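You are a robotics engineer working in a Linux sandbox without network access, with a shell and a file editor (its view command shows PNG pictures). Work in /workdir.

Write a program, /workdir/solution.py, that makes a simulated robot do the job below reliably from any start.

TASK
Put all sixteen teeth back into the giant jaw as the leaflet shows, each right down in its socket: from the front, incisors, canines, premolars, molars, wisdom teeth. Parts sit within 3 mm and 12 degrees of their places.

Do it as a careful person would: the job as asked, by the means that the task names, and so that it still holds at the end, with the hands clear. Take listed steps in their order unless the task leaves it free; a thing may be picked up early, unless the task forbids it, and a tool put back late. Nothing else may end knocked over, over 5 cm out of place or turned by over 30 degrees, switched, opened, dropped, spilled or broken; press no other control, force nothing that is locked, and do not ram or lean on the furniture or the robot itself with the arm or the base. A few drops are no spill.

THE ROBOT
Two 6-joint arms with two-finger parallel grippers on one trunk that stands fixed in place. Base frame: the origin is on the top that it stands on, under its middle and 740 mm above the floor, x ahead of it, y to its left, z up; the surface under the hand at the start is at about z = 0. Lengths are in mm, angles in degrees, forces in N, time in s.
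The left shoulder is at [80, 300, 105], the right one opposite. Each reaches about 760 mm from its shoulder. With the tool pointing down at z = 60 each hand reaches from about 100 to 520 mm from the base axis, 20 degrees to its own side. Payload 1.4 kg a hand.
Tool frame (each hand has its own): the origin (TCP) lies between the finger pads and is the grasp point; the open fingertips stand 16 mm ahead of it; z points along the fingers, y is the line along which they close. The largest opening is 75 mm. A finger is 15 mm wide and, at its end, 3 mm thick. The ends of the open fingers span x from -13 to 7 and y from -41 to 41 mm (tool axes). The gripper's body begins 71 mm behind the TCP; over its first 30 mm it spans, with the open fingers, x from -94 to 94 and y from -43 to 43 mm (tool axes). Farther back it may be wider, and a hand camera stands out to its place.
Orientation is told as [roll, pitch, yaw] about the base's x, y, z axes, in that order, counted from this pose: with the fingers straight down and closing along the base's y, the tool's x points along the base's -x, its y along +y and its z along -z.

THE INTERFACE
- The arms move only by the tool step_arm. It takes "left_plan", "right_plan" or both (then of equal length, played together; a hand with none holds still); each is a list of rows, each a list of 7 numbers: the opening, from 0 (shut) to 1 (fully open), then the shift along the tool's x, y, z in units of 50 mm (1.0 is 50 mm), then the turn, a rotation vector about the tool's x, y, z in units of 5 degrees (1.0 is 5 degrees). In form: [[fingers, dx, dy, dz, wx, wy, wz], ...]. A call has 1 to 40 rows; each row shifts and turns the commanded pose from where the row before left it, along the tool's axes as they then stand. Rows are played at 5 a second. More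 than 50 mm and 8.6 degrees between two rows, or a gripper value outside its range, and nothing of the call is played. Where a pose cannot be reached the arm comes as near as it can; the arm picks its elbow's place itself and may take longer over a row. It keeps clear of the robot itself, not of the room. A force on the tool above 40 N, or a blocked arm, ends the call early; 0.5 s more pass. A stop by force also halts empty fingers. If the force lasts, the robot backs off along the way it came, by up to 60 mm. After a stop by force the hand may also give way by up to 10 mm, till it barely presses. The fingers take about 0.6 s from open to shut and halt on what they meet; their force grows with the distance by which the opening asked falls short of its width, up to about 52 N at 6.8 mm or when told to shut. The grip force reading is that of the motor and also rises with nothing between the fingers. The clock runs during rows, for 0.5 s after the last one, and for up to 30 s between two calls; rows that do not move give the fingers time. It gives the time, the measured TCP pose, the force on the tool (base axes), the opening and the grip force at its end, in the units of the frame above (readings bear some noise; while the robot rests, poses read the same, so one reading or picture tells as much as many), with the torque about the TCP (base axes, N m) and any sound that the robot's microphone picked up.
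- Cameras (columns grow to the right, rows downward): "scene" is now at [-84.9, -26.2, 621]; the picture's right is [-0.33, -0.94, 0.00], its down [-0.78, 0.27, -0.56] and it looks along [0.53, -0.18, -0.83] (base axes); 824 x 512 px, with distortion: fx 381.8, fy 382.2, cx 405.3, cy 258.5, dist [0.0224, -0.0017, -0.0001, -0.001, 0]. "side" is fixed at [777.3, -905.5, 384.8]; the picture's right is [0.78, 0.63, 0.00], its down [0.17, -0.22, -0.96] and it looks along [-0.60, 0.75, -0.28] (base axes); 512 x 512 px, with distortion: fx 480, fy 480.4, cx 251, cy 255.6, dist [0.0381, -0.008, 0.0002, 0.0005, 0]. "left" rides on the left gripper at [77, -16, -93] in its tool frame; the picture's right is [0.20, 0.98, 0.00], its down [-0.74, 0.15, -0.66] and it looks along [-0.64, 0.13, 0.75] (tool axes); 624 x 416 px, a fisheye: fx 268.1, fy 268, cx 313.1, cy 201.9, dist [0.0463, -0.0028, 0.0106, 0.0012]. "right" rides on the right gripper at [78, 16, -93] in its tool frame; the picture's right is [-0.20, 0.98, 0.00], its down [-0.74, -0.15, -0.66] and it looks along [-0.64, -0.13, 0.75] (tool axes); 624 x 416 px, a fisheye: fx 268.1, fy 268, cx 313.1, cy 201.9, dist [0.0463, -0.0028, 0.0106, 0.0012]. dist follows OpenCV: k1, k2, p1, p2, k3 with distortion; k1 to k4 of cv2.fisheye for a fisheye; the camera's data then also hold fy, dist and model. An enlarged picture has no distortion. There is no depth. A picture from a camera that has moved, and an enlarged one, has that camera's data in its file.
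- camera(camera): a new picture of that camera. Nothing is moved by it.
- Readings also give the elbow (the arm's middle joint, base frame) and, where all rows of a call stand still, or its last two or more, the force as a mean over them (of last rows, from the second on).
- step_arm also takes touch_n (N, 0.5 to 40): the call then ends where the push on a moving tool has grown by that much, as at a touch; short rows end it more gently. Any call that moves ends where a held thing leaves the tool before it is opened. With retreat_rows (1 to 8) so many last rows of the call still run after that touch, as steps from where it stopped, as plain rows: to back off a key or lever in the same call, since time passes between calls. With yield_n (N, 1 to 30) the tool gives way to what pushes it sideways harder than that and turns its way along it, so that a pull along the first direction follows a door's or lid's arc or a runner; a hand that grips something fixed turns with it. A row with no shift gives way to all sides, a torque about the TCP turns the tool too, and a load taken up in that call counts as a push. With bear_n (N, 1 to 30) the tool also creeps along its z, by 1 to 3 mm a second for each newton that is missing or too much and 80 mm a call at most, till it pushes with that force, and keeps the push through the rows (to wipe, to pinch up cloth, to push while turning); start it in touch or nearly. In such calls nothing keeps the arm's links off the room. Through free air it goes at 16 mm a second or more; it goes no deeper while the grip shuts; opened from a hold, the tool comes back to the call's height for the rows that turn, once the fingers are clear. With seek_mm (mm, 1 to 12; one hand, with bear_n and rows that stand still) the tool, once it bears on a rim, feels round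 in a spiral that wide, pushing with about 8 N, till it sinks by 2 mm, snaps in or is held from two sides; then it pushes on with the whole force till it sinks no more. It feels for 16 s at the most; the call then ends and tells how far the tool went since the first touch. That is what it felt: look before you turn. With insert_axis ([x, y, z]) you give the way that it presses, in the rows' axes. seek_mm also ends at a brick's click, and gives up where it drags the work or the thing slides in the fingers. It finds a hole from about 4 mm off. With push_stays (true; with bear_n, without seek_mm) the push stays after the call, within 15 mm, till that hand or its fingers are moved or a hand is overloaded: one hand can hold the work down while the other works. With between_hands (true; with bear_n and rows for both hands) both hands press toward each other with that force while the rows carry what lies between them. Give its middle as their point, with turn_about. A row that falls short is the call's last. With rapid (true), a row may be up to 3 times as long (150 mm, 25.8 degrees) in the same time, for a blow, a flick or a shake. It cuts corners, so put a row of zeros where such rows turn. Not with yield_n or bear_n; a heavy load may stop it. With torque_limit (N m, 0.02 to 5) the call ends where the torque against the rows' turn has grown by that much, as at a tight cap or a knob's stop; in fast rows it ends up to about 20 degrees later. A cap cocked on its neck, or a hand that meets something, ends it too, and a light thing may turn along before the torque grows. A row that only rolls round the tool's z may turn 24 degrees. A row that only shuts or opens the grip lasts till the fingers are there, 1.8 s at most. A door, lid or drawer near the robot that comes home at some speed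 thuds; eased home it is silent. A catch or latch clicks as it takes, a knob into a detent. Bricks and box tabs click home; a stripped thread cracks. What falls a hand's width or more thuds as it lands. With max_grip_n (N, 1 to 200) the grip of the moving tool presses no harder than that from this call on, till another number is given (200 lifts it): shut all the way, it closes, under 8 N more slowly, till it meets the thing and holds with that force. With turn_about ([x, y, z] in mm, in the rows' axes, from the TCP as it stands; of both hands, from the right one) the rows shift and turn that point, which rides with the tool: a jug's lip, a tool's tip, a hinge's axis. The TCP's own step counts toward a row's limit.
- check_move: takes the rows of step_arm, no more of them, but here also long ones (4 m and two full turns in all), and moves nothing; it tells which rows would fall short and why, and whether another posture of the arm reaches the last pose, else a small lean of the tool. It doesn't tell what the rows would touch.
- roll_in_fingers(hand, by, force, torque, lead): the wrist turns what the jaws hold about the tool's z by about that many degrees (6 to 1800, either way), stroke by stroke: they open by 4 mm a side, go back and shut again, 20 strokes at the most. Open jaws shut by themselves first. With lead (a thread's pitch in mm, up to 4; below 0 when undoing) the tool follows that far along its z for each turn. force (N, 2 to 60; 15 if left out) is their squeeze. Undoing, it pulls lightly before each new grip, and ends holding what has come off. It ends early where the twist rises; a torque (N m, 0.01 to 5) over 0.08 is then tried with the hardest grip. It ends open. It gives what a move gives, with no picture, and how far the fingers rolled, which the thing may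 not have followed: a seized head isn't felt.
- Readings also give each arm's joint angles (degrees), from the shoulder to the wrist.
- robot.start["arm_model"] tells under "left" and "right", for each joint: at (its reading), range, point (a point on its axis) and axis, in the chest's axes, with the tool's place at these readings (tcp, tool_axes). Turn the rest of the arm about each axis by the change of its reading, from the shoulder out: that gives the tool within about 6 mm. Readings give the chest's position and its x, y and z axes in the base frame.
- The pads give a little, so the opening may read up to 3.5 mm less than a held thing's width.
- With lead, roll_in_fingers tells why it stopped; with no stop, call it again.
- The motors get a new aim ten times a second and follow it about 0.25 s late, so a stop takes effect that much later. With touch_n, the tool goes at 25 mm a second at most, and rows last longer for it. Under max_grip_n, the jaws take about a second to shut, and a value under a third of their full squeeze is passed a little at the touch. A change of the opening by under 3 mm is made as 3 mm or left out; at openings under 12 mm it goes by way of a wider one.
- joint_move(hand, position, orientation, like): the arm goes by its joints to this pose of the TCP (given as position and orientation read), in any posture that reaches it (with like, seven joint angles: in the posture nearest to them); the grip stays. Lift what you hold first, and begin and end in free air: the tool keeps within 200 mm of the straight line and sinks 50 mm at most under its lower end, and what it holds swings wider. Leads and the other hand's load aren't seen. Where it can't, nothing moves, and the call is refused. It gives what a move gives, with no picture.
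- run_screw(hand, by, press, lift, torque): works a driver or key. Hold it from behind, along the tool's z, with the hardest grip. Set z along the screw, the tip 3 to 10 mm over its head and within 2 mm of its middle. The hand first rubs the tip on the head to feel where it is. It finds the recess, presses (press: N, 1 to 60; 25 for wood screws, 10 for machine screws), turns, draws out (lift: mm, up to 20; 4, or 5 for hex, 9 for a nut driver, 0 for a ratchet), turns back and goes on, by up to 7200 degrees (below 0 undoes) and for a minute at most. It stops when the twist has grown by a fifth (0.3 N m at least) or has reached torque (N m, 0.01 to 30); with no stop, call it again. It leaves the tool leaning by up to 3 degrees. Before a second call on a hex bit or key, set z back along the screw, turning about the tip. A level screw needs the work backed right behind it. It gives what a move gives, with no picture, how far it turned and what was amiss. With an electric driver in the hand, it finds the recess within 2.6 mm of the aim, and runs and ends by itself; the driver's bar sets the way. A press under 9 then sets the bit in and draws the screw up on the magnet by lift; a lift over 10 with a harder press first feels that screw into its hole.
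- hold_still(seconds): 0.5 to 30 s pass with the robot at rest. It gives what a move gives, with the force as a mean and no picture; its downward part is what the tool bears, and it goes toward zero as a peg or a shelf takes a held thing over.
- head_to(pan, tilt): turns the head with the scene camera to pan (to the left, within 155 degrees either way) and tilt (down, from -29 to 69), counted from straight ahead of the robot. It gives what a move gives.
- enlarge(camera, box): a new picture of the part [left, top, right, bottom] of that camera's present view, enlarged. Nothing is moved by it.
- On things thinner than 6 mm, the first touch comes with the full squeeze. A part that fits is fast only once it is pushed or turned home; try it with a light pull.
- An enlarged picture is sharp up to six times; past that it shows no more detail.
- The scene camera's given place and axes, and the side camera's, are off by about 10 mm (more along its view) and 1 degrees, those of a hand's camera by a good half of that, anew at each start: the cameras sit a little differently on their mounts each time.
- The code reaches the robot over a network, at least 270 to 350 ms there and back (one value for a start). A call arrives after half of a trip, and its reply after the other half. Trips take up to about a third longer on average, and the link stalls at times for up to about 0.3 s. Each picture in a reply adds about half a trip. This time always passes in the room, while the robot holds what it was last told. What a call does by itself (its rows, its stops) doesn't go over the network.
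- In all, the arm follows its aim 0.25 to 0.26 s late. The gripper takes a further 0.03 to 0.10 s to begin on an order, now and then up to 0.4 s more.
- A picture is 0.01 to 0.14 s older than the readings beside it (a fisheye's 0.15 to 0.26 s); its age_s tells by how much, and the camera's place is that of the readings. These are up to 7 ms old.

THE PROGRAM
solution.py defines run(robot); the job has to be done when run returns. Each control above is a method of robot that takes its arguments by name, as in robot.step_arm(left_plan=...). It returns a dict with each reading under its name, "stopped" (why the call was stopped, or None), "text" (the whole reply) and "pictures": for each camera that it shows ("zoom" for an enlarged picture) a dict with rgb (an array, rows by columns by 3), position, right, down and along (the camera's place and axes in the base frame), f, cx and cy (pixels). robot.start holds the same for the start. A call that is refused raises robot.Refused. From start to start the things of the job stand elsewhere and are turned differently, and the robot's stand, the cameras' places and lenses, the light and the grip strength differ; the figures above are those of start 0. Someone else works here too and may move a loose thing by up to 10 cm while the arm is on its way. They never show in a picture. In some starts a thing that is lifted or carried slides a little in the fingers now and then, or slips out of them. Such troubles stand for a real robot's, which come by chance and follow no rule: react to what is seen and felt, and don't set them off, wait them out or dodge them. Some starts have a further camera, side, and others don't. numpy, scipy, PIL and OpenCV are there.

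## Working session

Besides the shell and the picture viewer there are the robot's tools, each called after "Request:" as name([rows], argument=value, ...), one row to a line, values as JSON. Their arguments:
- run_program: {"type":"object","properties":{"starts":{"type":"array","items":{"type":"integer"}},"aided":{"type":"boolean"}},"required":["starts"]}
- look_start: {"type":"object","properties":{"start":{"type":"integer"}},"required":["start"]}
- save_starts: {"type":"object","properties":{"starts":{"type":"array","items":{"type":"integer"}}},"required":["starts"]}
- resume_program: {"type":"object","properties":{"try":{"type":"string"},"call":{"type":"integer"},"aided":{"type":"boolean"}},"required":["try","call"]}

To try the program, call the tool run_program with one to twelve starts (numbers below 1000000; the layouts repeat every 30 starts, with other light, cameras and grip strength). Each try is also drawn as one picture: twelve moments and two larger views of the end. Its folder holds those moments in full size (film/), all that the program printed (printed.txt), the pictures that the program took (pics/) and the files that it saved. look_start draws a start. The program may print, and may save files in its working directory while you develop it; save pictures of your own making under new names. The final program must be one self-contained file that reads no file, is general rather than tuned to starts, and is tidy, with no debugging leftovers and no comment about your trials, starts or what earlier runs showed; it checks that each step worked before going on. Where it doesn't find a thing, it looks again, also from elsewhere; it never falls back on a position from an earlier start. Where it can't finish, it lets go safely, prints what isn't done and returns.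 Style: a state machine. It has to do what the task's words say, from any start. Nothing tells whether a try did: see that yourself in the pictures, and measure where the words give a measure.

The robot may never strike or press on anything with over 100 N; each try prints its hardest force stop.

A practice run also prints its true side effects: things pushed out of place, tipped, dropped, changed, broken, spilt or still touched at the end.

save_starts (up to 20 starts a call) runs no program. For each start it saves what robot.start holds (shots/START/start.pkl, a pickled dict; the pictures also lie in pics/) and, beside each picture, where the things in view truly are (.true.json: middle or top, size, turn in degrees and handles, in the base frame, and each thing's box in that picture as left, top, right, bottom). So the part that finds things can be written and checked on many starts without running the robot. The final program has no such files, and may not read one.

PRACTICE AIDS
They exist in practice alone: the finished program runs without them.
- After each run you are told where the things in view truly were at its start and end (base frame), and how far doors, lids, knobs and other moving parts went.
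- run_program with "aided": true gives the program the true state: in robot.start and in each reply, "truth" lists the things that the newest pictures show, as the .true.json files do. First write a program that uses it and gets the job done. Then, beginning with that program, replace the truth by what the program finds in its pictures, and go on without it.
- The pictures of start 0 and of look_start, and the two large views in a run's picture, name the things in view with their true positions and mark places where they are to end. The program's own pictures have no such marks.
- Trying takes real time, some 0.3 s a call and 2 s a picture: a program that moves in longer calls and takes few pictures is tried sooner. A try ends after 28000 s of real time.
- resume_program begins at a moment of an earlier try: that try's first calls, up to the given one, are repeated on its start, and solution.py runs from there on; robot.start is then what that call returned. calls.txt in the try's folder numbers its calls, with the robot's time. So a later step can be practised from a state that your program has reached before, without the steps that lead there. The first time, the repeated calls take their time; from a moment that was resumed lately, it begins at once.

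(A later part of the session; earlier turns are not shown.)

```bash
cd /workdir/dev; cat src/c_vision.py src/d_things.py
```

```text
# ------------------------------------------------------------------------------------------ vision

CHANNELS = {
    'white': lambda red, green, blue: np.minimum(np.minimum(red, green), blue),
    'plain': lambda red, green, blue: -np.maximum(red - np.maximum(green, blue), blue - red).clip(0),
    'tan': lambda red, green, blue: 1.5 * (np.minimum(red, green) - blue),
    'blue': lambda red, green, blue: 1.5 * (blue - red),
    'dark': lambda red, green, blue: -(red + green + blue) / 3,
}
# For each look, the channels that are higher inside the outline than outside, each with how much an
# edge the other way round counts. The first one serves for the coarse search.
LOOKS = {
    'crown': (('white', 0.0), ('plain', 0.0)),
    'shaded crown': (('white', 0.8), ('plain', 0.0)),
    'root': (('tan', 0.0),),
    'hole': (('dark', 0.3),),
    'rack': (('blue', 0.5),),
    'finger': (('dark', 0.3),),
}
CLEAR_EDGE = 0.08

Outline = namedtuple('Outline', 'points pixels normals part')
Match = namedtuple('Match', 'pose covariance support seen found')


def sample(image, pixels):
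    pixels = np.asarray(pixels, np.float32)
    return cv2.remap(image, pixels[..., 0], pixels[..., 1], cv2.INTER_LINEAR, borderMode=cv2.BORDER_CONSTANT)


def in_front(points, nearest=25.0):
    """The corners of what lies before the camera of a convex piece."""
    ahead = points[:, 2] > nearest
    front, back = points[ahead], points[~ahead]
    if len(front) * len(back) > 64:
        return front
    share = (front[:, None, 2:] - nearest) / (front[:, None, 2:] - back[:, 2:])
    return np.vstack([front, (front[:, None] + share * (back - front[:, None])).reshape(-1, 3)])


class Picture:
    """An enlarged, hence undistorted, picture."""

    def __init__(self, data):
        self.rgb = cv2.GaussianBlur(data['rgb'].astype(np.float32), (0, 0), 0.8)
        self.shape = self.rgb.shape[:2]
        self.focal, self.centre = data['f'], np.array([data['cx'], data['cy']]) - 0.5
        axes = np.array([data['right'], data['down'], data['along']], float).T
        self.pose = frame(Rotation.from_matrix(axes).as_matrix(), data['position'])
        self.light = cv2.GaussianBlur(self.rgb.mean(axis=2), (0, 0), 4) + 15
        self.channels = {name: channel(*cv2.split(self.rgb)) for name, channel in CHANNELS.items()}

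    def project(self, points):
        return self.focal * points[..., :2] / np.maximum(points[..., 2:], 1) + self.centre

    def on_plane(self, pixels, height, camera):
        flat = (np.asarray(pixels, float) - self.centre) / self.focal
        rays = np.concatenate([flat, np.ones_like(flat[..., :1])], axis=-1) @ camera[:3, :3].T
        return camera[:3, 3] + rays * (height - camera[2, 3]) / np.minimum(rays[..., 2:], -1e-3)

    def motion(self, pose, points):
        """How the points' pixels move with each of the six freedoms of the thing at this pose."""
        seen = apply(pose, points)
        local = np.concatenate([np.broadcast_to(np.eye(3), (len(points), 3, 3)),
                                np.cross(np.eye(3), points[:, None])], axis=1) @ pose[:3, :3].T
        depth = seen[:, None, 2:]
        return self.focal * (local[..., :2] - seen[:, None, :2] * local[..., 2:] / depth) / depth

    def paint(self, pose, parts):
        """The number of the part that shows at each pixel; the parts are listed from back to front."""
        labels, hulls = np.full(self.shape, -1, np.int16), {}
        for number, part in enumerate(parts):
            points = in_front(apply(pose, part.points))
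            if len(points) > 2:
                points = points[cv2.convexHull(self.project(points).astype(np.float32), returnPoints=False)[:, 0]]
                cv2.fillConvexPoly(labels, np.round(self.project(points) * 8).astype(np.int32), number, shift=3)
                hulls[number] = points
        return labels, hulls

    def trace(self, pose, parts, spacing=4.0):
        """Points along the parts' outlines, as far as these should show."""
        labels, hulls = self.paint(pose, parts)
        pieces = [(np.zeros((0, 3)), np.zeros((0, 2)), np.zeros(0, int))]
        for number, corners in hulls.items():
            if parts[number].look:
                following = np.roll(corners, -1, axis=0)
                sides = self.project(following) - self.project(corners)
                lengths = np.linalg.norm(sides, axis=1) + 1e-9
                ends = np.cumsum(lengths)
                along = np.arange(spacing / 2, ends[-1], spacing)
                side = np.searchsorted(ends, along)
                rest = ((ends[side] - along) / lengths[side])[:, None]
                first, second = rest / corners[side, 2:], (1 - rest) / following[side, 2:]
                points = (first * corners[side] + second * following[side]) / (first + second)
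                normals = sides[side, ::-1] * [1, -1] / lengths[side, None]
                pieces.append((points, normals, np.full(len(side), number)))
        points, normals, part = (np.concatenate(column) for column in zip(*pieces))
        pixels = self.project(points)
        keep = ((pixels > 6) & (pixels < np.array(self.shape[::-1]) - 7)).all(axis=1)
        points, pixels, normals, part = points[keep], pixels[keep], normals[keep], part[keep]
        inner, outer = (labels[tuple(np.round(pixels + step * normals).astype(int).T[::-1])] for step in (-2.5, 4))
        looks = np.array([str(part.look) for part in parts] + [''])
        keep = (inner == part) & (outer < part) & (looks[outer] != looks[part]) & (looks[outer] != 'None')
        return Outline(apply(inverse(pose), points[keep]), pixels[keep], normals[keep], part[keep])

    def edges(self, outline, parts, reach):
        """For each outline point: the way along its normal to the best edge, and how clear that is."""
        steps = np.arange(-reach - 2, reach + 2.01, 0.5)
        across = outline.normals[:, None, ::-1] * [1, -1]
        lines = outline.pixels[:, None] + steps[:, None] * outline.normals[:, None]
        lines = np.clip(lines, 1, np.array(self.shape[::-1]) - 2)
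        slopes = np.zeros((len(lines), len(steps) - 4))
        looks = np.array([str(part.look) for part in parts])[outline.part]
        for look in set(looks):
            mine = looks == look
            for name, reverse in LOOKS[look]:
                profile = sum(sample(self.channels[name], lines[mine] + k * across[mine]) for k in (-1, 0, 1)) / 3
                slope = profile[:, :-4] - profile[:, 4:]
                slopes[mine] = np.hypot(slopes[mine], np.maximum(slope, -reverse * slope))
        slopes /= sample(self.light, outline.pixels[:, None])
        before, peak, after = slopes[:, :-2], slopes[:, 1:-1], slopes[:, 2:]
        steps, rows = steps[3:-3], np.arange(len(lines))
        merit = np.where((peak >= before) & (peak > after), np.sqrt(peak), 0) * np.exp(-0.7 * (steps / reach) ** 2)
        best = merit.argmax(axis=1)
        before, peak, after = before[rows, best], peak[rows, best], after[rows, best]
        offsets = steps[best] + 0.25 * (before - after) / np.minimum(before - 2 * peak + after, -1e-9)
        clear = np.clip(1.25 * peak / CLEAR_EDGE - 0.25, 0, 1) * (merit[rows, best] > 0)
        return np.where(clear > 0, offsets, 0), clear

    def whiteness(self, pose, points, cover):
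        """How much of the area of a convex piece is neither coloured nor dark."""
        mine = self.paint(np.eye(4), [Part(apply(pose, points), None, 0), *cover])[0] == 0
        mine = cv2.erode(mine.astype(np.uint8), np.ones((7, 7))) > 0
        light = self.light[mine]
        return np.mean((-self.channels['plain'][mine] < 0.15 * light) & (light > 0.4 * np.median(self.light))) if mine.any() else 0.0

    def flow(self, name, blur):
        """The way in which a channel falls, at half size and at most of unit length."""
        channel = cv2.GaussianBlur(cv2.pyrDown(self.channels[name]), (0, 0), blur / 2)
        slope = -np.dstack(np.gradient(channel)[::-1]) * blur / cv2.pyrDown(self.light)[..., None]
        return slope / np.sqrt((slope ** 2).sum(axis=2, keepdims=True) + CLEAR_EDGE ** 2)


def guess_poses(picture, pose, covariance, parts, cover, count=4):
    """A coarse search: the few changes of the pose that lay the outlines best onto the picture's edges."""
    outline = picture.trace(pose, parts, spacing=9)
    if len(outline.part) < 8:
        return []
    motion = picture.motion(pose, outline.points)
    root = np.linalg.cholesky(covariance)
    along = np.einsum('nij,nj->ni', motion, outline.normals) @ root
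    gains, ways = np.linalg.eigh(along.T @ along / len(along))
    gains, ways = np.sqrt(np.maximum(gains, 1e-9)), root @ ways
    if gains[-1] < 1.5:
        return []
    free = (picture.paint(np.eye(4), cover)[0] < 0)[::2, ::2, None]
    looks = np.array([str(part.look) for part in parts])[outline.part]
    random = np.random.default_rng(0)
    seeds, scatter, draws = np.zeros((1, 6)), np.full(6, 1.25), 8000
    for blur in np.geomspace(np.clip(gains[-1] / 5, 2, 8), 2, 4):
        tried = np.repeat(seeds, draws // len(seeds), axis=0)
        tried = np.vstack([seeds, tried + random.standard_normal(tried.shape) * scatter])
        score = -0.002 * len(looks) * (tried ** 2).sum(axis=1)
        for look in set(looks):
            mine, (name, reverse) = looks == look, LOOKS[look][0]
            shifts = (tried @ ways.T) @ motion[mine].transpose(1, 0, 2).reshape(6, -1)
            flow = sample(picture.flow(name, blur) * free, (outline.pixels[mine] + shifts.reshape(len(tried), -1, 2)) / 2)
            agreement = np.einsum('tnk,nk->tn', flow, outline.normals[mine].astype(np.float32))
            score += (np.maximum(agreement, -reverse * agreement) ** 2).sum(axis=1)
        seeds = []
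        while len(seeds) < (3 * count if draws > 3000 else count) and score.max() > -np.inf:
            seeds.append(tried[score.argmax()])
            score[np.linalg.norm((tried - seeds[-1]) * gains, axis=1) < 1.5 * blur] = -np.inf
        seeds, scatter, draws = np.array(seeds), np.minimum(0.6, 0.5 * blur / gains), 3000
    return list(seeds @ ways.T)


def refine(picture, pose, covariance, model, cover, change, reaches=(7, 5, 3, 2, 2)):
    """Draws the model's outlines onto the nearest edges, weighed against the expected pose."""
    prior = information = np.linalg.inv(covariance)
    for reach in reaches:
        now = pose @ twist(change)
        parts = model(now)
        outline = picture.trace(now, parts + moved(inverse(now), cover))
        if len(outline.part) < 8:
            return Match(pose, covariance, 0.0, np.zeros(len(parts)), np.zeros(len(parts)))
        offsets, clear = picture.edges(outline, parts, reach)
        slopes = np.einsum('nij,nj->ni', picture.motion(now, outline.points), outline.normals)
        seen = np.bincount(outline.part, minlength=len(parts))
        slack = np.array([part.slack for part in parts])[outline.part]
        slack = np.hypot(slack * picture.focal / apply(now, outline.points)[:, 2], 0.3)
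        trust = clear / slack ** 2 * np.minimum(6 / seen[outline.part], 0.25)
        width, step = np.maximum(reach / 2.5, 1.5 * slack), np.zeros(6)
        for _ in range(4):
            weights = trust / (1 + ((offsets - slopes @ step) / width) ** 2)
            information = prior + slopes.T @ (slopes * weights[:, None])
            step = np.linalg.solve(information, slopes.T @ (weights * offsets) - prior @ change)
        change = untwist(twist(change) @ twist(step))
    agreeing = clear * np.exp(-0.5 * ((offsets - slopes @ step) / width) ** 2)
    return Match(pose @ twist(change), np.linalg.inv(information), agreeing.mean(), seen,
                 np.bincount(outline.part, agreeing, len(parts)))


def match(picture, pose, covariance, model, cover=()):
    """Finds a thing near its expected pose in the camera's frame.

    model(pose) lists the thing's parts from back to front; cover lists, in the camera's frame,
    what stands before it.
    """
    cover = covers(cover)
    changes = [np.zeros(6)] + guess_poses(picture, pose, covariance, model(pose), cover)
    prior = np.linalg.inv(covariance)

    def merit(found):
        change = untwist(inverse(pose) @ found.pose)
        return found.found.sum() / (found.seen.sum() + 20) - 0.002 * change @ prior @ change

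    return max((refine(picture, pose, covariance, model, cover, change) for change in changes), key=merit)


# ------------------------------------------------------------------------------------------ things


class Tooth:
    """A tooth, with its pose on its holder: the jaw, a rack or the table."""

    def __init__(self, kind, holder, pose):
        self.kind, self.holder, self.pose = kind, holder, pose
        self.site = None

    def parts(self):
        return [Part(self.kind.root, 'root', 0.15), Part(self.kind.crown, 'shaded crown', 0.15)]


class Site:
    """A socket of the jaw or a hole of a rack."""

    def __init__(self, holder, pose, kind):
        self.holder, self.pose, self.kind = holder, pose, kind
        self.tooth = None

    def take(self, tooth):
        tooth.holder, tooth.site, tooth.pose, self.tooth = self.holder, self, self.pose, tooth

    def done(self):
        """Whether this is a socket with the right tooth right down in it."""
        if not isinstance(self.holder, Jaw) or not self.tooth or self.tooth.kind is not self.kind:
            return False
        shift, turn = apart(self.pose, self.tooth.pose)
        return shift < 2.2 and turn < 9


class Holder:
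    """Something flat that holds teeth. Its estimated pose is kept up to date by the Estimator."""

    TOP = PLAY = 0.0

    def __init__(self, pose):
        self.pose = self.surveyed = pose
        self.sites, self.loose = [], []

    def teeth(self):
        return [site.tooth for site in self.sites if site.tooth] + self.loose

    def body(self):
        return []

    def slabs(self):
        return []

    def parts(self, view, without=None):
        """All that a camera should see of it, from back to front."""
        eye = inverse(view)[:3, 3]
        parts = self.body() + [Part(apply(site.pose, ring(self.TOP, *np.add(site.kind.hole, self.PLAY), 4.2)), 'hole', 0.15)
                               for site in self.sites if site.kind and not site.tooth]
        for tooth in sorted(self.teeth(), key=lambda tooth: -np.linalg.norm((tooth.pose[:3, 3] - eye)[:2])):
            sure = tooth.site and tooth is not without
            parts += moved(tooth.pose, [Part(tooth.kind.crown, 'crown', 0.3)] if sure else covers(tooth.parts()))
        return parts


class Jaw(Holder):
    def __init__(self, pose):
        super().__init__(pose)
        self.sites = [Site(self, placed(x, side * y, 0, -90 - side * turn), kind)
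                      for kind, x, y, turn in ARCH for side in (-1, 1)]

    def slabs(self):
        return [np.vstack([apply(site.pose, box((-24, 24), (-20, 20), [0])) for site in self.sites])]

    def backdrop(self):
        """The space behind the jaw that is left to the leaflet, as a slope made of steps."""
        return [box((102 + 0.36 * z, 260), (-420, 520), [z + 8 - GUM_HEIGHT]) for z in range(0, 300, 8)]


class Rack(Holder):
    TOP, PLAY = -0.4, 0.47

    def __init__(self, pose):
        super().__init__(pose)
        self.sites = [Site(self, placed(x, y, 0, -90), None) for x, y in RACK_HOLES]

    def slabs(self):
        return [box(*((-half, half) for half in RACK_HALF), [0])]

    def body(self):
        return [Part(box(*((-half, half) for half in RACK_HALF), (-RACK_HEIGHT - 0.5, self.TOP)), 'rack', 0.4)]


class Relief:
    """How high things stand at each square millimetre of the work top."""

    CORNER = np.array([-100, -900])

    def __init__(self, slabs):
        self.heights = np.zeros((1700, 900), np.float32)
        for points in sorted(slabs, key=lambda points: points[:, 2].max()):
            hull = cv2.convexHull(np.round(points[:, :2] - self.CORNER).astype(np.int32))
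            cv2.fillConvexPoly(self.heights, hull, float(points[:, 2].max()))

    def gap(self, points):
        """The least height of the points over what lies under them."""
        cells = np.clip(np.round(points[:, :2] - self.CORNER).astype(int), 0, np.array(self.heights.shape[::-1]) - 1)
        return (points[:, 2] - self.heights[cells[:, 1], cells[:, 0]]).min()


def hand_points(opening):
    """Points all over the side of the gripper that may touch something, in the tool's frame."""
    points = [box(np.linspace(-94, 94, 24), np.linspace(-43, 43, 12), (-71, -101))]
    for z in np.r_[16:-12:-3, -14:-70:-6]:
        thickness = np.interp(-z, [-section[0] for section in FINGER], [section[4] for section in FINGER])
        back = max(-5 - 1.15 * (16 - z), -94)
        across = opening / 2 + np.linspace(0, thickness, 3)
        points.append(box(np.linspace(back, 7, int((7 - back) / 4) + 2), np.r_[across, -across], [z]))
    return np.vstack(points)
```

```bash
cd /workdir/dev; cat src/e_arm.py src/f_survey.py
```

```text
# -------------------------------------------------------------------------------------------- arms

ELBOW, LEAST_BEND = 2, 18 * DEG
LARGEST_OFFSET = np.r_[9, 9, 12, np.full(3, 2 * DEG)]


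class Chain:
    """The joints of an arm; angles are in rad."""

    def __init__(self, model, chest):
        self.used = [i for i, axis in enumerate(model['axis']) if np.any(axis)]
        self.rest = np.array(model['at'])[self.used] * DEG
        self.low, self.high = np.array(model['range'])[self.used].T * DEG
        self.low[ELBOW] = LEAST_BEND
        self.points = apply(chest, model['point'])[self.used]
        self.axes = np.array(model['axis'])[self.used] @ chest[:3, :3].T
        self.axes /= np.linalg.norm(self.axes, axis=1, keepdims=True)
        self.tool = chest @ frame(Rotation.from_matrix(np.array(model['tool_axes']).T).as_matrix(), model['tcp'])

    def links(self, angles):
        poses = [np.eye(4)]
        for axis, point, angle in zip(self.axes, self.points, angles - self.rest):
            turn = spin(axis * angle)
            poses.append(poses[-1] @ frame(turn, point - turn @ point))
        return np.array(poses)

    def forward(self, angles):
        return self.links(angles)[-1] @ self.tool

    def bearing(self, position):
        way = position - self.points[0]
        return np.arctan2(way[1], way[0]) / DEG

    def roll(self, pose):
        """How far, in degrees, the wrist is rolled from the arm's own direction."""
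        return (self.bearing(pose[:3, 3]) - heading(pose) + 180) % 360 - 180

    def solve(self, goal, margin=0.0, lever=200):
        """The joint angles that come nearest to a pose within the ranges less a margin, and whether they reach it."""
        low, high = self.low + margin * DEG, self.high - margin * DEG
        sense = np.sign(self.axes[0, 2]) * DEG
        angles = np.clip([sense * self.bearing(goal[:3, 3]), 0.4, 1.5, 1.1, np.pi / 2, sense * self.roll(goal)], low, high)
        scale = np.array([1, 1, 1, lever, lever, lever])
        for _ in range(30):
            links = self.links(angles)
            pose = links[-1] @ self.tool
            error = np.r_[goal[:3, 3] - pose[:3, 3], unspin(goal[:3, :3] @ pose[:3, :3].T)]
            axes = np.einsum('nij,nj->ni', links[:-1, :3, :3], self.axes)
            points = np.einsum('nij,nj->ni', links[:-1, :3, :3], self.points) + links[:-1, :3, 3]
            slopes, free = np.hstack([np.cross(axes, pose[:3, 3] - points), axes]) * scale, np.ones((6, 1))
            for _ in range(2):
                step = np.linalg.solve((slopes * free) @ (slopes * free).T + 9 * np.eye(6), slopes * free @ (scale * error))
                free[((angles <= low) & (step < 0)) | ((angles >= high) & (step > 0))] = 0
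            angles = np.clip(angles + step * min(1, 0.4 / (np.abs(step).max() + 1e-9)), low, high)
            if np.abs(step).max() < 1e-3:
                break
        return angles, np.linalg.norm(error[:3]) < 1 and np.linalg.norm(error[3:]) < 0.3 * DEG

    def room(self, pose):
        """How many degrees the tightest joint has left at this pose."""
        angles, reached = self.solve(pose, margin=-5)
        return np.minimum(angles - self.low, self.high - angles).min() / DEG if reached else -5

    def within_reach(self, pose):
        """The pose, with the hand tipped or rolled as far as the joints need it."""
        angles, reached = self.solve(pose, margin=2.5, lever=30)
        return pose if reached else self.forward(angles)

    def between(self, start, goal, share):
        """A pose on the straight way; the hand swings round by the side on which the wrist can follow."""
        first, last = (placed(yaw=-heading(pose))[:3, :3] @ pose[:3, :3] for pose in (start, goal))
        position = start[:3, 3] + share * (goal[:3, 3] - start[:3, 3])
        yaw = self.bearing(position) - self.roll(start) - share * (self.roll(goal) - self.roll(start))
        return frame(placed(yaw=yaw)[:3, :3] @ first @ spin(share * unspin(first.T @ last)), position)

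    def line(self, start, goal, stride):
        shift, turn = apart(start, goal)
        turn = max(turn, abs(self.roll(goal) - self.roll(start)))
        count = int(max(shift / stride, turn / 6.5)) + 1
        return [self.between(start, goal, (k + 1) / count) for k in range(count)]


class Arm:
    """Moves one arm. All its poses are as the motors read them, not as they truly are."""

    def __init__(self, robot, name):
        self.robot, self.name = robot, name
        start = robot.start
        self.chain = Chain(start['arm_model'][name], frame(np.array(start['chest axes']).T, start['chest position']))
        self.read(start)
        self.aim, self.aim_known, self.opening = self.pose, True, FULL_OPENING
        self.travelled = 0.0
        self.told_mount = self.mount = None

    def read(self, reply):
        turn = Rotation.from_euler('xyz', reply[self.name + '_orientation'], degrees=True).as_matrix()
        self.pose = frame(turn, reply[self.name + '_position']) @ DOWNWARD
        self.joints = reply[self.name + '_joint angles']
        self.angles = np.array(self.joints)[self.chain.used] * DEG
        self.width = reply[self.name + '_grip_width']

    def send(self, control, **arguments):
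        """Makes one call that moves the arm; tells why it ended early, if it did."""
        before, reply = self.pose, control(**arguments)
        self.read(reply)
        self.travelled += np.dot(apart(before, self.pose), (1, 2.5))
        stopped = reply['stopped'] or next((key for key in reply if key.startswith(self.name + ' hand out of reach')), None)
        if stopped:
            self.aim, self.aim_known = self.pose, False
        return stopped

    def play(self, aims, **options):
        """Sends the arm through the aims, a row for each."""
        rows = []
        for aim in aims:
            step = untwist(inverse(self.aim) @ aim)
            count = int(max(np.linalg.norm(step[:3]) / 45, np.linalg.norm(step[3:]) / DEG / 8)) + 1
            for left in range(count, 0, -1):
                step = untwist(inverse(self.aim) @ aim) / left
                rows.append([self.opening / FULL_OPENING, *(step[:3] / 50).tolist(), *(step[3:] / DEG / 5).tolist()])
                self.aim = self.aim @ twist(step)
        for first in range(0, len(rows), 40):
            stopped = self.send(self.robot.step_arm, **{self.name + '_plan': rows[first:first + 40]}, **options)
            if stopped:
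                return stopped
        return None

    def jump(self, goal):
        """Goes to the goal by the joints; this also ends any doubt about the commanded pose."""
        orientation = Rotation.from_matrix((goal @ DOWNWARD)[:3, :3]).as_euler('xyz', degrees=True)
        self.aim, self.aim_known = goal, True
        try:
            return self.send(self.robot.joint_move, hand=self.name, position=goal[:3, 3].tolist(),
                             orientation=orientation.tolist(), like=list(self.joints))
        except self.robot.Refused as refusal:
            self.aim, self.aim_known = self.pose, False
            return str(refusal)

    def path(self, *goals, stride=28):
        """Aims on straight lines through the goals, all within reach."""
        return [self.chain.within_reach(aim) for start, goal in zip((self.aim,) + goals, goals)
                for aim in self.chain.line(start, goal, stride)]

    def move(self, *goals, stride=28, **options):
        aims = self.path(*goals, stride=stride)
        return self.play(aims + aims[-1:], **options)

    def glide(self, goal, reach=9.0, tolerance=0.9, tries=3, **options):
        """Goes straight to the goal in short calls, each making up for the soft joints' error so far."""
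        offset = np.r_[self.aim[:3, 3] - self.pose[:3, 3], unspin(self.aim[:3, :3] @ self.pose[:3, :3].T)]
        for point in self.chain.line(self.pose, goal, reach)[:-1] + [goal] * (tries + 1):
            offset = np.clip(offset, -LARGEST_OFFSET, LARGEST_OFFSET)
            stopped = self.move(frame(spin(offset[3:]) @ point[:3, :3], point[:3, 3] + offset[:3]), stride=4, **options)
            if stopped:
                return stopped
            error = np.r_[point[:3, 3] - self.pose[:3, 3], unspin(point[:3, :3] @ self.pose[:3, :3].T)]
            offset += error * [0.8, 0.8, 0.7, 0.5, 0.5, 0.5]
            if point is goal and np.linalg.norm(error[:3]) < tolerance:
                break
        return None

    def ease(self):
        """Takes back most of any push, so that the hand does not spring when it lets go."""
        lag = self.pose[:3, 3] - self.aim[:3, 3]
        if np.linalg.norm(lag) > 5.5:
            self.move(frame(self.aim[:3, :3], self.pose[:3, 3] - lag * 3 / np.linalg.norm(lag)), stride=4)

    def set_fingers(self, opening, rows=3, **options):
        self.opening = float(np.clip(opening, 0, FULL_OPENING))
        return self.play([self.aim] * rows, **options)

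    def look(self, view):
        """A picture from the hand's camera; its place also renews the arm's reading."""
        picture = Picture(self.robot.enlarge(camera=self.name, box=list(view))['pictures']['zoom'])
        if self.told_mount is None:
            self.told_mount = inverse(self.pose) @ picture.pose
        self.pose = picture.pose @ inverse(self.told_mount)
        return picture

    def fingers(self):
        """The fingers' pieces in the tool's frame: those behind a held tooth, and those before it."""
        behind, before = [], []
        for side in (-1, 1):
            pieces = [Part(points, 'finger', 0.15) for points in finger_pieces(self.width, side)]
            (before if side * (self.told_mount if self.mount is None else self.mount)[1, 3] > self.width / 2
             else behind).extend(pieces)
        return behind, before


class Estimator:
    """A Kalman filter for the errors of the arms' readings and of the holders' surveyed poses.

    An arm's errors are an offset of each joint, an offset of the tool, and a passing one that
    fades as the arm moves on.
    """

    ARM = np.r_[np.full(6, 2 * DEG), np.full(3, 2.0), np.full(3, 1.2 * DEG)]
    PASSING = np.r_[np.full(3, 1.0), np.full(3, 0.3 * DEG)]
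    HOLDER = np.r_[5, 5, 1.0, 0.3 * DEG, 0.3 * DEG, 1.2 * DEG]
    SHARED_SHIFT = 14.0

    def __init__(self, arms, holders):
        self.holders, self.slots, deviations = holders, {}, []
        for owner in [*arms, *holders]:
            mine = np.r_[self.ARM, self.PASSING] if owner in arms else self.HOLDER
            self.slots[owner] = len(deviations) + np.arange(len(mine))
            deviations.extend(mine)
        self.state, self.covariance = np.zeros(len(deviations)), np.diag(np.square(deviations))
        for axis in (0, 1):
            shared = [self.slots[holder][axis] for holder in holders]
            self.covariance[np.ix_(shared, shared)] += self.SHARED_SHIFT ** 2

    def true_pose(self, arm, pose, angles, state=None):
        errors = (self.state if state is None else state)[self.slots[arm]]
        bend = arm.chain.forward(angles + errors[:6]) @ inverse(arm.chain.forward(angles))
        return bend @ pose @ twist(errors[6:12] + errors[12:])

    def tool(self, arm):
        return self.true_pose(arm, arm.pose, arm.angles)

    def reading(self, arm, goal):
        """What the arm will read when its tool is truly at the goal."""
        pose = goal
        for _ in range(3):
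            pose = pose @ inverse(self.true_pose(arm, pose, arm.chain.solve(pose)[0])) @ goal
        return pose

    def holder_pose(self, holder, state):
        if holder not in self.slots:
            return holder.pose
        errors = state[self.slots[holder]]
        return frame(spin(errors[3:]) @ holder.surveyed[:3, :3], holder.surveyed[:3, 3] + errors[:3])

    def view(self, arm, holder, state):
        return inverse(self.true_pose(arm, arm.pose, arm.angles, state) @ arm.mount) @ self.holder_pose(holder, state)

    def expect(self, arm, holder):
        """The holder's pose as the hand's camera should see it, its covariance, and its slopes."""
        passing, kept = self.slots[arm][12:], np.exp(-arm.travelled / 250 - 0.03)
        arm.travelled = 0.0
        self.state[passing] *= kept
        self.covariance[passing] *= kept
        self.covariance[:, passing] *= kept
        self.covariance[passing, passing] += (1 - kept ** 2) * self.PASSING ** 2
        view = self.view(arm, holder, self.state)
        slopes = jacobian(lambda state: untwist(inverse(view) @ self.view(arm, holder, state)), self.state)
        return view, slopes @ self.covariance @ slopes.T, slopes

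    def learn(self, arm, holder, expected, found):
        _, covariance, slopes = expected
        gain = self.covariance @ slopes.T @ np.linalg.inv(covariance)
        for _ in range(3):
            self.state = self.state + gain @ untwist(inverse(self.view(arm, holder, self.state)) @ found.pose)
        self.covariance = self.covariance - gain @ (covariance - found.covariance) @ gain.T
        for other in self.holders:
            other.pose = self.holder_pose(other, self.state)


# ------------------------------------------------------------------------------------------ survey

MAP_CORNER, MAP_SIZE, MAP_CELL = np.array([40.0, -760.0]), (290, 640), 2.0


def plan_view(picture, height):
    """The picture laid onto a level plane, with its colour cast taken out."""
    cells = np.dstack(np.meshgrid(*map(np.arange, MAP_SIZE)))
    points = np.dstack([MAP_CORNER + MAP_CELL * cells, np.full(cells.shape[:2], height)])
    rgb = sample(picture.rgb, picture.project(apply(inverse(picture.pose), points)))
    return rgb / np.median(rgb[rgb.any(axis=2)], axis=0) + 0.05


def likely_places(mask, pieces, height, turns, count):
    """The poses at which a shape made of convex pieces covers the mask best."""
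    places = []
    for yaw in turns:
        shape = np.zeros((181, 181), np.float32)
        for points in pieces:
            corners = apply(placed(yaw=yaw), points)[:, :2] / MAP_CELL + 90
            cv2.fillConvexPoly(shape, cv2.convexHull(np.round(corners).astype(np.int32)), 1.0)
        around = cv2.dilate(shape, np.ones((25, 25))) - cv2.dilate(shape, np.ones((7, 7)))
        score = cv2.filter2D(mask.astype(np.float32), -1, shape / shape.sum() - around / around.sum(),
                             borderType=cv2.BORDER_CONSTANT)
        for _ in range(count):
            _, best, _, cell = cv2.minMaxLoc(score)
            places.append((best, placed(*(MAP_CORNER + MAP_CELL * np.array(cell)), height, yaw)))
            cv2.circle(score, cell, 50, -1.0, -1)
    chosen = []
    for best, pose in sorted(places, key=lambda place: -place[0]):
        if best > 0.25 and all(apart(pose, other)[0] > 130 for other in chosen):
            chosen.append(pose)
    return chosen[:count]


def jaw_places(picture):
    red, green, blue = np.moveaxis(plan_view(picture, GUM_HEIGHT - 10), 2, 0)
    gum = [apply(site.pose, box((-20, 20), (-17, 17), [0])) for site in Jaw(np.eye(4)).sites]
    return likely_places((red > 1.35 * green) & (red > 1.2 * blue) & (blue > 0.8 * green), gum, GUM_HEIGHT,
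                         range(-180, 180, 6), 3)


def rack_places(picture):
    red, green, blue = np.moveaxis(plan_view(picture, RACK_HEIGHT / 2), 2, 0)
    return likely_places((blue > 1.3 * red) & (green > 1.1 * red), Rack(np.eye(4)).slabs(), RACK_HEIGHT,
                         range(-90, 90, 6), 4)


def view_box(picture, points):
    """The part of a picture to enlarge so that it shows these points."""
    pixels = picture.project(apply(inverse(picture.pose), points))
    size = np.array(picture.shape[::-1])
    low = np.clip(pixels.min(axis=0), 0, size - 20)
    return np.r_[low, np.clip(pixels.max(axis=0), low + 20, size)].astype(int).tolist()


def fit_holder(picture, holder, shift, turn):
    """Corrects a holder's pose from a picture of the head camera, keeping its known height."""
    found = match(picture, inverse(picture.pose) @ holder.pose, spread(shift, np.array([1.2, 1.2, turn])), holder.parts)
    pose = picture.pose @ found.pose
    middle = picture.on_plane(picture.project(found.pose[:3, 3]), holder.pose[2, 3], picture.pose)
    holder.pose = holder.surveyed = placed(*middle, heading(pose))
    return found


def fit_crown(picture, view, kind, shift, turn, cover=()):
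    crown = [Part(kind.crown, 'shaded crown', 0.15)]
    return match(picture, view, spread(shift, turn), lambda pose: crown, cover)


def survey_rack(picture, rack):
    """Finds out which kind of tooth stands in each hole; tells whether this is a rack at all."""
    found = fit_holder(picture, rack, 8, 4)
    if found.support < 0.4:
        return False
    for shift in (2.5, 1.0):
        for site in rack.sites:
            fits = [fit_crown(picture, found.pose @ site.pose, kind, shift, 1.0).support for kind in KINDS]
            site.kind = KINDS[np.argmax(fits)] if max(fits) > 0.5 else None
            site.tooth = None
            if site.kind:
                site.take(Tooth(site.kind, rack, site.pose))
        found = fit_holder(picture, rack, 6, 1.5)
    return len(rack.teeth()) > 1
```

```bash
cd /workdir/dev; cat src/g_plan.py; cat wrap.py; cat ../solution.py
```

```text
# ---------------------------------------------------------------------------------------- planning

TIP_GAP = 2.0
SPARE_OPENING = 16.0
RELEASE_OPENING = 9.0
USUAL_LEANS = (-10, -15, -5, 0, -20, -25)

# One carry: the arm, the tool's pose in the tooth's frame, and the site that the tooth goes to.
Hop = namedtuple('Hop', 'arm grip site')


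def grip_pose(turn, lean):
    """The tool's pose in a tooth's frame, with the fingertips just over the foot of the crown."""
    pose = placed(yaw=turn, pitch=lean) @ DOWNWARD
    pad = apply(pose, [0, 0, 12])
    lowest = apply(pose, box(FINGER[0][1:3], [0], [FINGER[0][0]]))[:, 2].min()
    return placed(-pad[0], -pad[1], TIP_GAP - lowest) @ pose


def grip_width(kind, grip):
    return np.ptp(kind.crown @ grip[:3, 1])


def in_base(thing):
    return thing.holder.pose @ thing.pose


def relief_of(jaw, holders, without=None):
    slabs = [apply(jaw.pose, step) for step in jaw.backdrop()]
    for holder in holders:
        slabs += [apply(raised(holder.pose, -1.5), slab) for slab in holder.slabs()]
        for tooth in holder.teeth():
            if tooth is not without:
                rings = tooth.kind.rings
                steps = map(np.vstack, zip(rings, rings[1:])) if tooth.site else (tooth.kind.crown, tooth.kind.root)
                slabs += [apply(in_base(tooth), step) for step in steps]
    return Relief(slabs)


def takes(site, kind):
    """Whether a tooth of this kind stands upright in the site."""
    play = np.subtract(site.kind.hole, kind.hole)
    return play.min() >= 0 and play.max() < 2.4


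class Planner:
    """Finds the hand and grip for a carry, and a stop on the way where no hand reaches both ends."""

    def __init__(self, estimator, arms, relief, tooth):
        self.estimator, self.arms, self.relief, self.tooth = estimator, arms, relief, tooth
        self.styles = list(itertools.product((0, 180), USUAL_LEANS))
        self.known = {}

    def strain(self, arm, tool, opening):
        """How awkward a pose of the hand is: without end where it hits something or is out of reach."""
        if np.linalg.norm(tool[:2, 3] - arm.chain.points[0, :2]) > 600 or abs(arm.chain.roll(tool)) > 150:
            return np.inf
        if self.relief.gap(apply(tool, hand_points(opening))) < 0.5:
            return np.inf
        reading = self.estimator.reading(arm, tool)
        room = min(arm.chain.room(reading), arm.chain.room(raised(reading, ROOT + 8)))
        return 0.15 * max(10 - room, 0) if room > 4 else np.inf

    def cost(self, place, arm, style):
        if (place, arm, style) not in self.known:
            grip = grip_pose(*style)
            opening = grip_width(self.tooth.kind, grip) + (SPARE_OPENING if place is self.tooth else RELEASE_OPENING)
            self.known[place, arm, style] = self.strain(arm, in_base(place) @ grip, opening)
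        return self.known[place, arm, style]

    def hop(self, start, end):
        """The cheapest carry between two places, with its cost."""
        best = np.inf, None
        for arm, style in itertools.product(self.arms, self.styles):
            cost = 1 + ((style[1] + 10) / 16) ** 2 + 0.1 * self.arms.index(arm)
            for place in (start, end):
                cost += self.cost(place, arm, style) if cost < best[0] else 0
            if cost < best[0]:
                best = cost, Hop(arm, grip_pose(*style), end)
        return best

    def route(self, socket, stops):
        """The cost of the cheapest way to the socket, and its first hop."""
        best = self.hop(self.tooth, socket)
        for stop in stops:
            extra = 0 if stop.kind is self.tooth.kind else 1
            if best[0] > 2.2 + extra:
                cost, first = self.hop(self.tooth, stop)
                cost += extra + (self.hop(stop, socket)[0] if first else 0)
                if cost < best[0]:
                    best = cost, first
        return best


"""dev wrapper: logs every call and every fit"""
import sys,os,time,pickle,traceback
from dbg import *
G={'n':0,'last':None,'truth':None,'job':None,'fit':0,'t':0}
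LOG=[]
class Tap:
    def __init__(s,r): s._r=r;s.start=r.start;s.Refused=r.Refused;G['truth']=r.start.get('truth');LOG.append(('start',{},r.start))
    def __getattr__(s,name):
        f=getattr(s._r,name)
        def call(**k):
            r=f(**k);G['n']+=1
            if r.get('truth'):G['truth']=r['truth']
            if r.get('time_s'):G['t']=r['time_s']
            r2=dict(r);r2['pictures']={c:dict(p,rgb=cv2.imencode('.jpg',p['rgb'],[cv2.IMWRITE_JPEG_QUALITY,97,cv2.IMWRITE_JPEG_SAMPLING_FACTOR,cv2.IMWRITE_JPEG_SAMPLING_FACTOR_444])[1]) for c,p in (r.get('pictures') or {}).items()}
            LOG.append((name,k,r2))
            return r
        return call
OUT=open('log.txt','w');BRIEF=[]
def P(*a): print(f"[{G['n']:4d} {G['t']:6.1f}]",*a,flush=True,file=OUT)
def B(*a): P('PRINT',*a);BRIEF.append(f"[{G['n']}] "+' '.join(map(str,a))[:90])
def truth_near(p):
    if not G['truth']:return ''
    t=min(G['truth'],key=lambda t:np.linalg.norm(np.array(t['centre'])-p))
    return f"TRUE {t['name'][:5]} {t['centre']} yaw {t['yaw']} tilt {t['tilt']} foot {t['foot_top_z'][0]}"
def install():
    os.makedirs('ov',exist_ok=True);m.print=B
    oj=m.Arm.jump
    def jump(s,g):
        r=oj(s,g);P('      JUMP',s.name,s.pose[:3,3].round(1),'lag',(s.pose[:3,3]-g[:3,3]).round(1),r);return r
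    m.Arm.jump=jump
    ow=m.Picture.whiteness
    def wh(s,*a):
        r=ow(s,*a)
        if r<.97:P('   whiteness',round(r,2))
        return r
    m.Picture.whiteness=wh
    om=m.match;cur={}
    def match(picture,pose,cov,model,cover=()):
        t=time.process_time();r=om(picture,pose,cov,model,cover)
        who=sys._getframe(1).f_code.co_name
        if who=='fit_crown':who=sys._getframe(2).f_code.co_name
        if who=='<listcomp>' or who=='survey_rack':
            return r
        P(f'   {who}: sup {r.support:.2f} n {int(r.seen.sum())} d',dd(m.untwist(m.inverse(pose)@r.pose)),'sd',dd(np.sqrt(np.diag(cov))).round(1),'->',dd(np.sqrt(np.diag(r.covariance))).round(1),f'{time.process_time()-t:.1f}s')
        if cur.get('pic') is not picture:cur.update(pic=picture,fits=[],n=G['n'])
        cur['fits'].append((r.pose,model(r.pose),list(cover)))
        cv2.imwrite(f"ov/{cur['n']:04d}.jpg",show(picture,*cur['fits'],label=f"{cur['n']} {who} {r.support:.2f}"),[cv2.IMWRITE_JPEG_QUALITY,88])
        LOG.append(('match',dict(n=cur['n'],who=who,pose=pose,cov=cov,parts=[(p.points.astype(np.float32),p.look,p.slack) for p in model(pose)],cover=[p.points.astype(np.float32) for p in cover]),dict(pose=r.pose,support=r.support)))
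        return r
    m.match=match
    op=m.Arm.play
    def play(s,aims,**k):
        r=op(s,aims,**k);rep=[e for e in LOG if e[0]=='step_arm'][-1][2]
        if VERB or r:P('      play',s.name[0],len(aims),'pos',s.pose[:3,3].round(1),'lag',(s.pose[:3,3]-aims[-1][:3,3]).round(1),'F',rep[s.name+'_wrist_force'],'w',s.width,rep[s.name+'_grasp_force'],('STOP '+r[:110]) if r else '')
        snd=[l for l in rep['text'].split('\n') if 'sound' in l or 'heard' in l]
        if snd:B('SOUND',snd)
        return r
    m.Arm.play=play
    og=m.Arm.glide
    def glide(s,goal,**k):
        n=G['n'];r=og(s,goal,**k);P('    glide',G['n']-n,'calls, off',(s.pose[:3,3]-goal[:3,3]).round(1),round(m.apart(s.pose,goal)[1],1),'STOP' if r else '');return r
    m.Arm.glide=glide
    import inspect
    src=inspect.getsource(m.Job);names=[n for n in vars(m.Job) if f'    def {n}(' in src[src.index('# States'):] and len(inspect.signature(getattr(m.Job,n)).parameters)==1]
    for n in names:
        def mk(n,f):
            def g(s):
                G['job']=s;t=time.process_time();r=f(s);x=''
                if n=='survey':
                    x=str([(h.pose[:3,3].round(1).tolist(),round(m.heading(h.pose),1),[t.kind.name[:3] for t in h.teeth()]) for h in [s.jaw]+s.racks])
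                elif n=='calibrate': x=str([(h.pose[:3,3].round(1).tolist(),round(m.heading(h.pose),1)) for h in [s.jaw]+s.racks])+str([(s.estimator.state[s.estimator.slots[a]][:6]/m.DEG).round(1) for a in s.arms])
                elif n=='choose' and s.hop and r.__name__!='finish':
                    x=f"=========== {s.tooth.kind.name} {m.in_base(s.tooth)[:3,3].round()} -> {m.in_base(s.hop.site)[:3,3].round()} {s.hop.arm.name} turn {m.heading(s.hop.grip):.0f} lean {180-m.tilt(s.hop.grip):.0f}"
                elif n in('grasp','align') and s.held is not None and s.hop:
                    w=s.estimator.tool(s.hop.arm)@s.held
                    x=f"held vs plan {dd(m.untwist(s.hop.grip@s.held))} w {s.hop.arm.width} "+truth_near(w[:3,3])
                    if n=='align':x+=f" off {dd(m.untwist(m.inverse(m.in_base(s.hop.site))@w))}"
                elif n=='check' and s.tooth and s.tooth.site:
                    x=f"seat {dd(m.untwist(m.inverse(s.tooth.site.pose)@s.tooth.pose))} "+truth_near(m.in_base(s.tooth)[:3,3])
                P(n,'->',getattr(r,'__name__',r),f'{time.process_time()-t:.1f}s',x);return r
            g.__name__=n;return g
        setattr(m.Job,n,mk(n,getattr(m.Job,n)))
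VERB=True
def run(robot,hook=None):
    install();t=time.time()
    try:
        if hook:hook(m)
        m.run(Tap(robot))
    except Exception: traceback.print_exc(file=OUT);BRIEF.append(traceback.format_exc()[-300:])
    finally:
        pickle.dump(LOG,open('log.pkl','wb'));P('END real',round(time.time()-t));print(*BRIEF[:5],f'{len(BRIEF)} notes; real {time.time()-t:.0f}s',sep='\n')
import sys; sys.path.insert(0,'/workdir/dev')
import wrap
def hook(m): m.MOST_TROUBLES=4
def run(robot): wrap.run(robot,hook)
```

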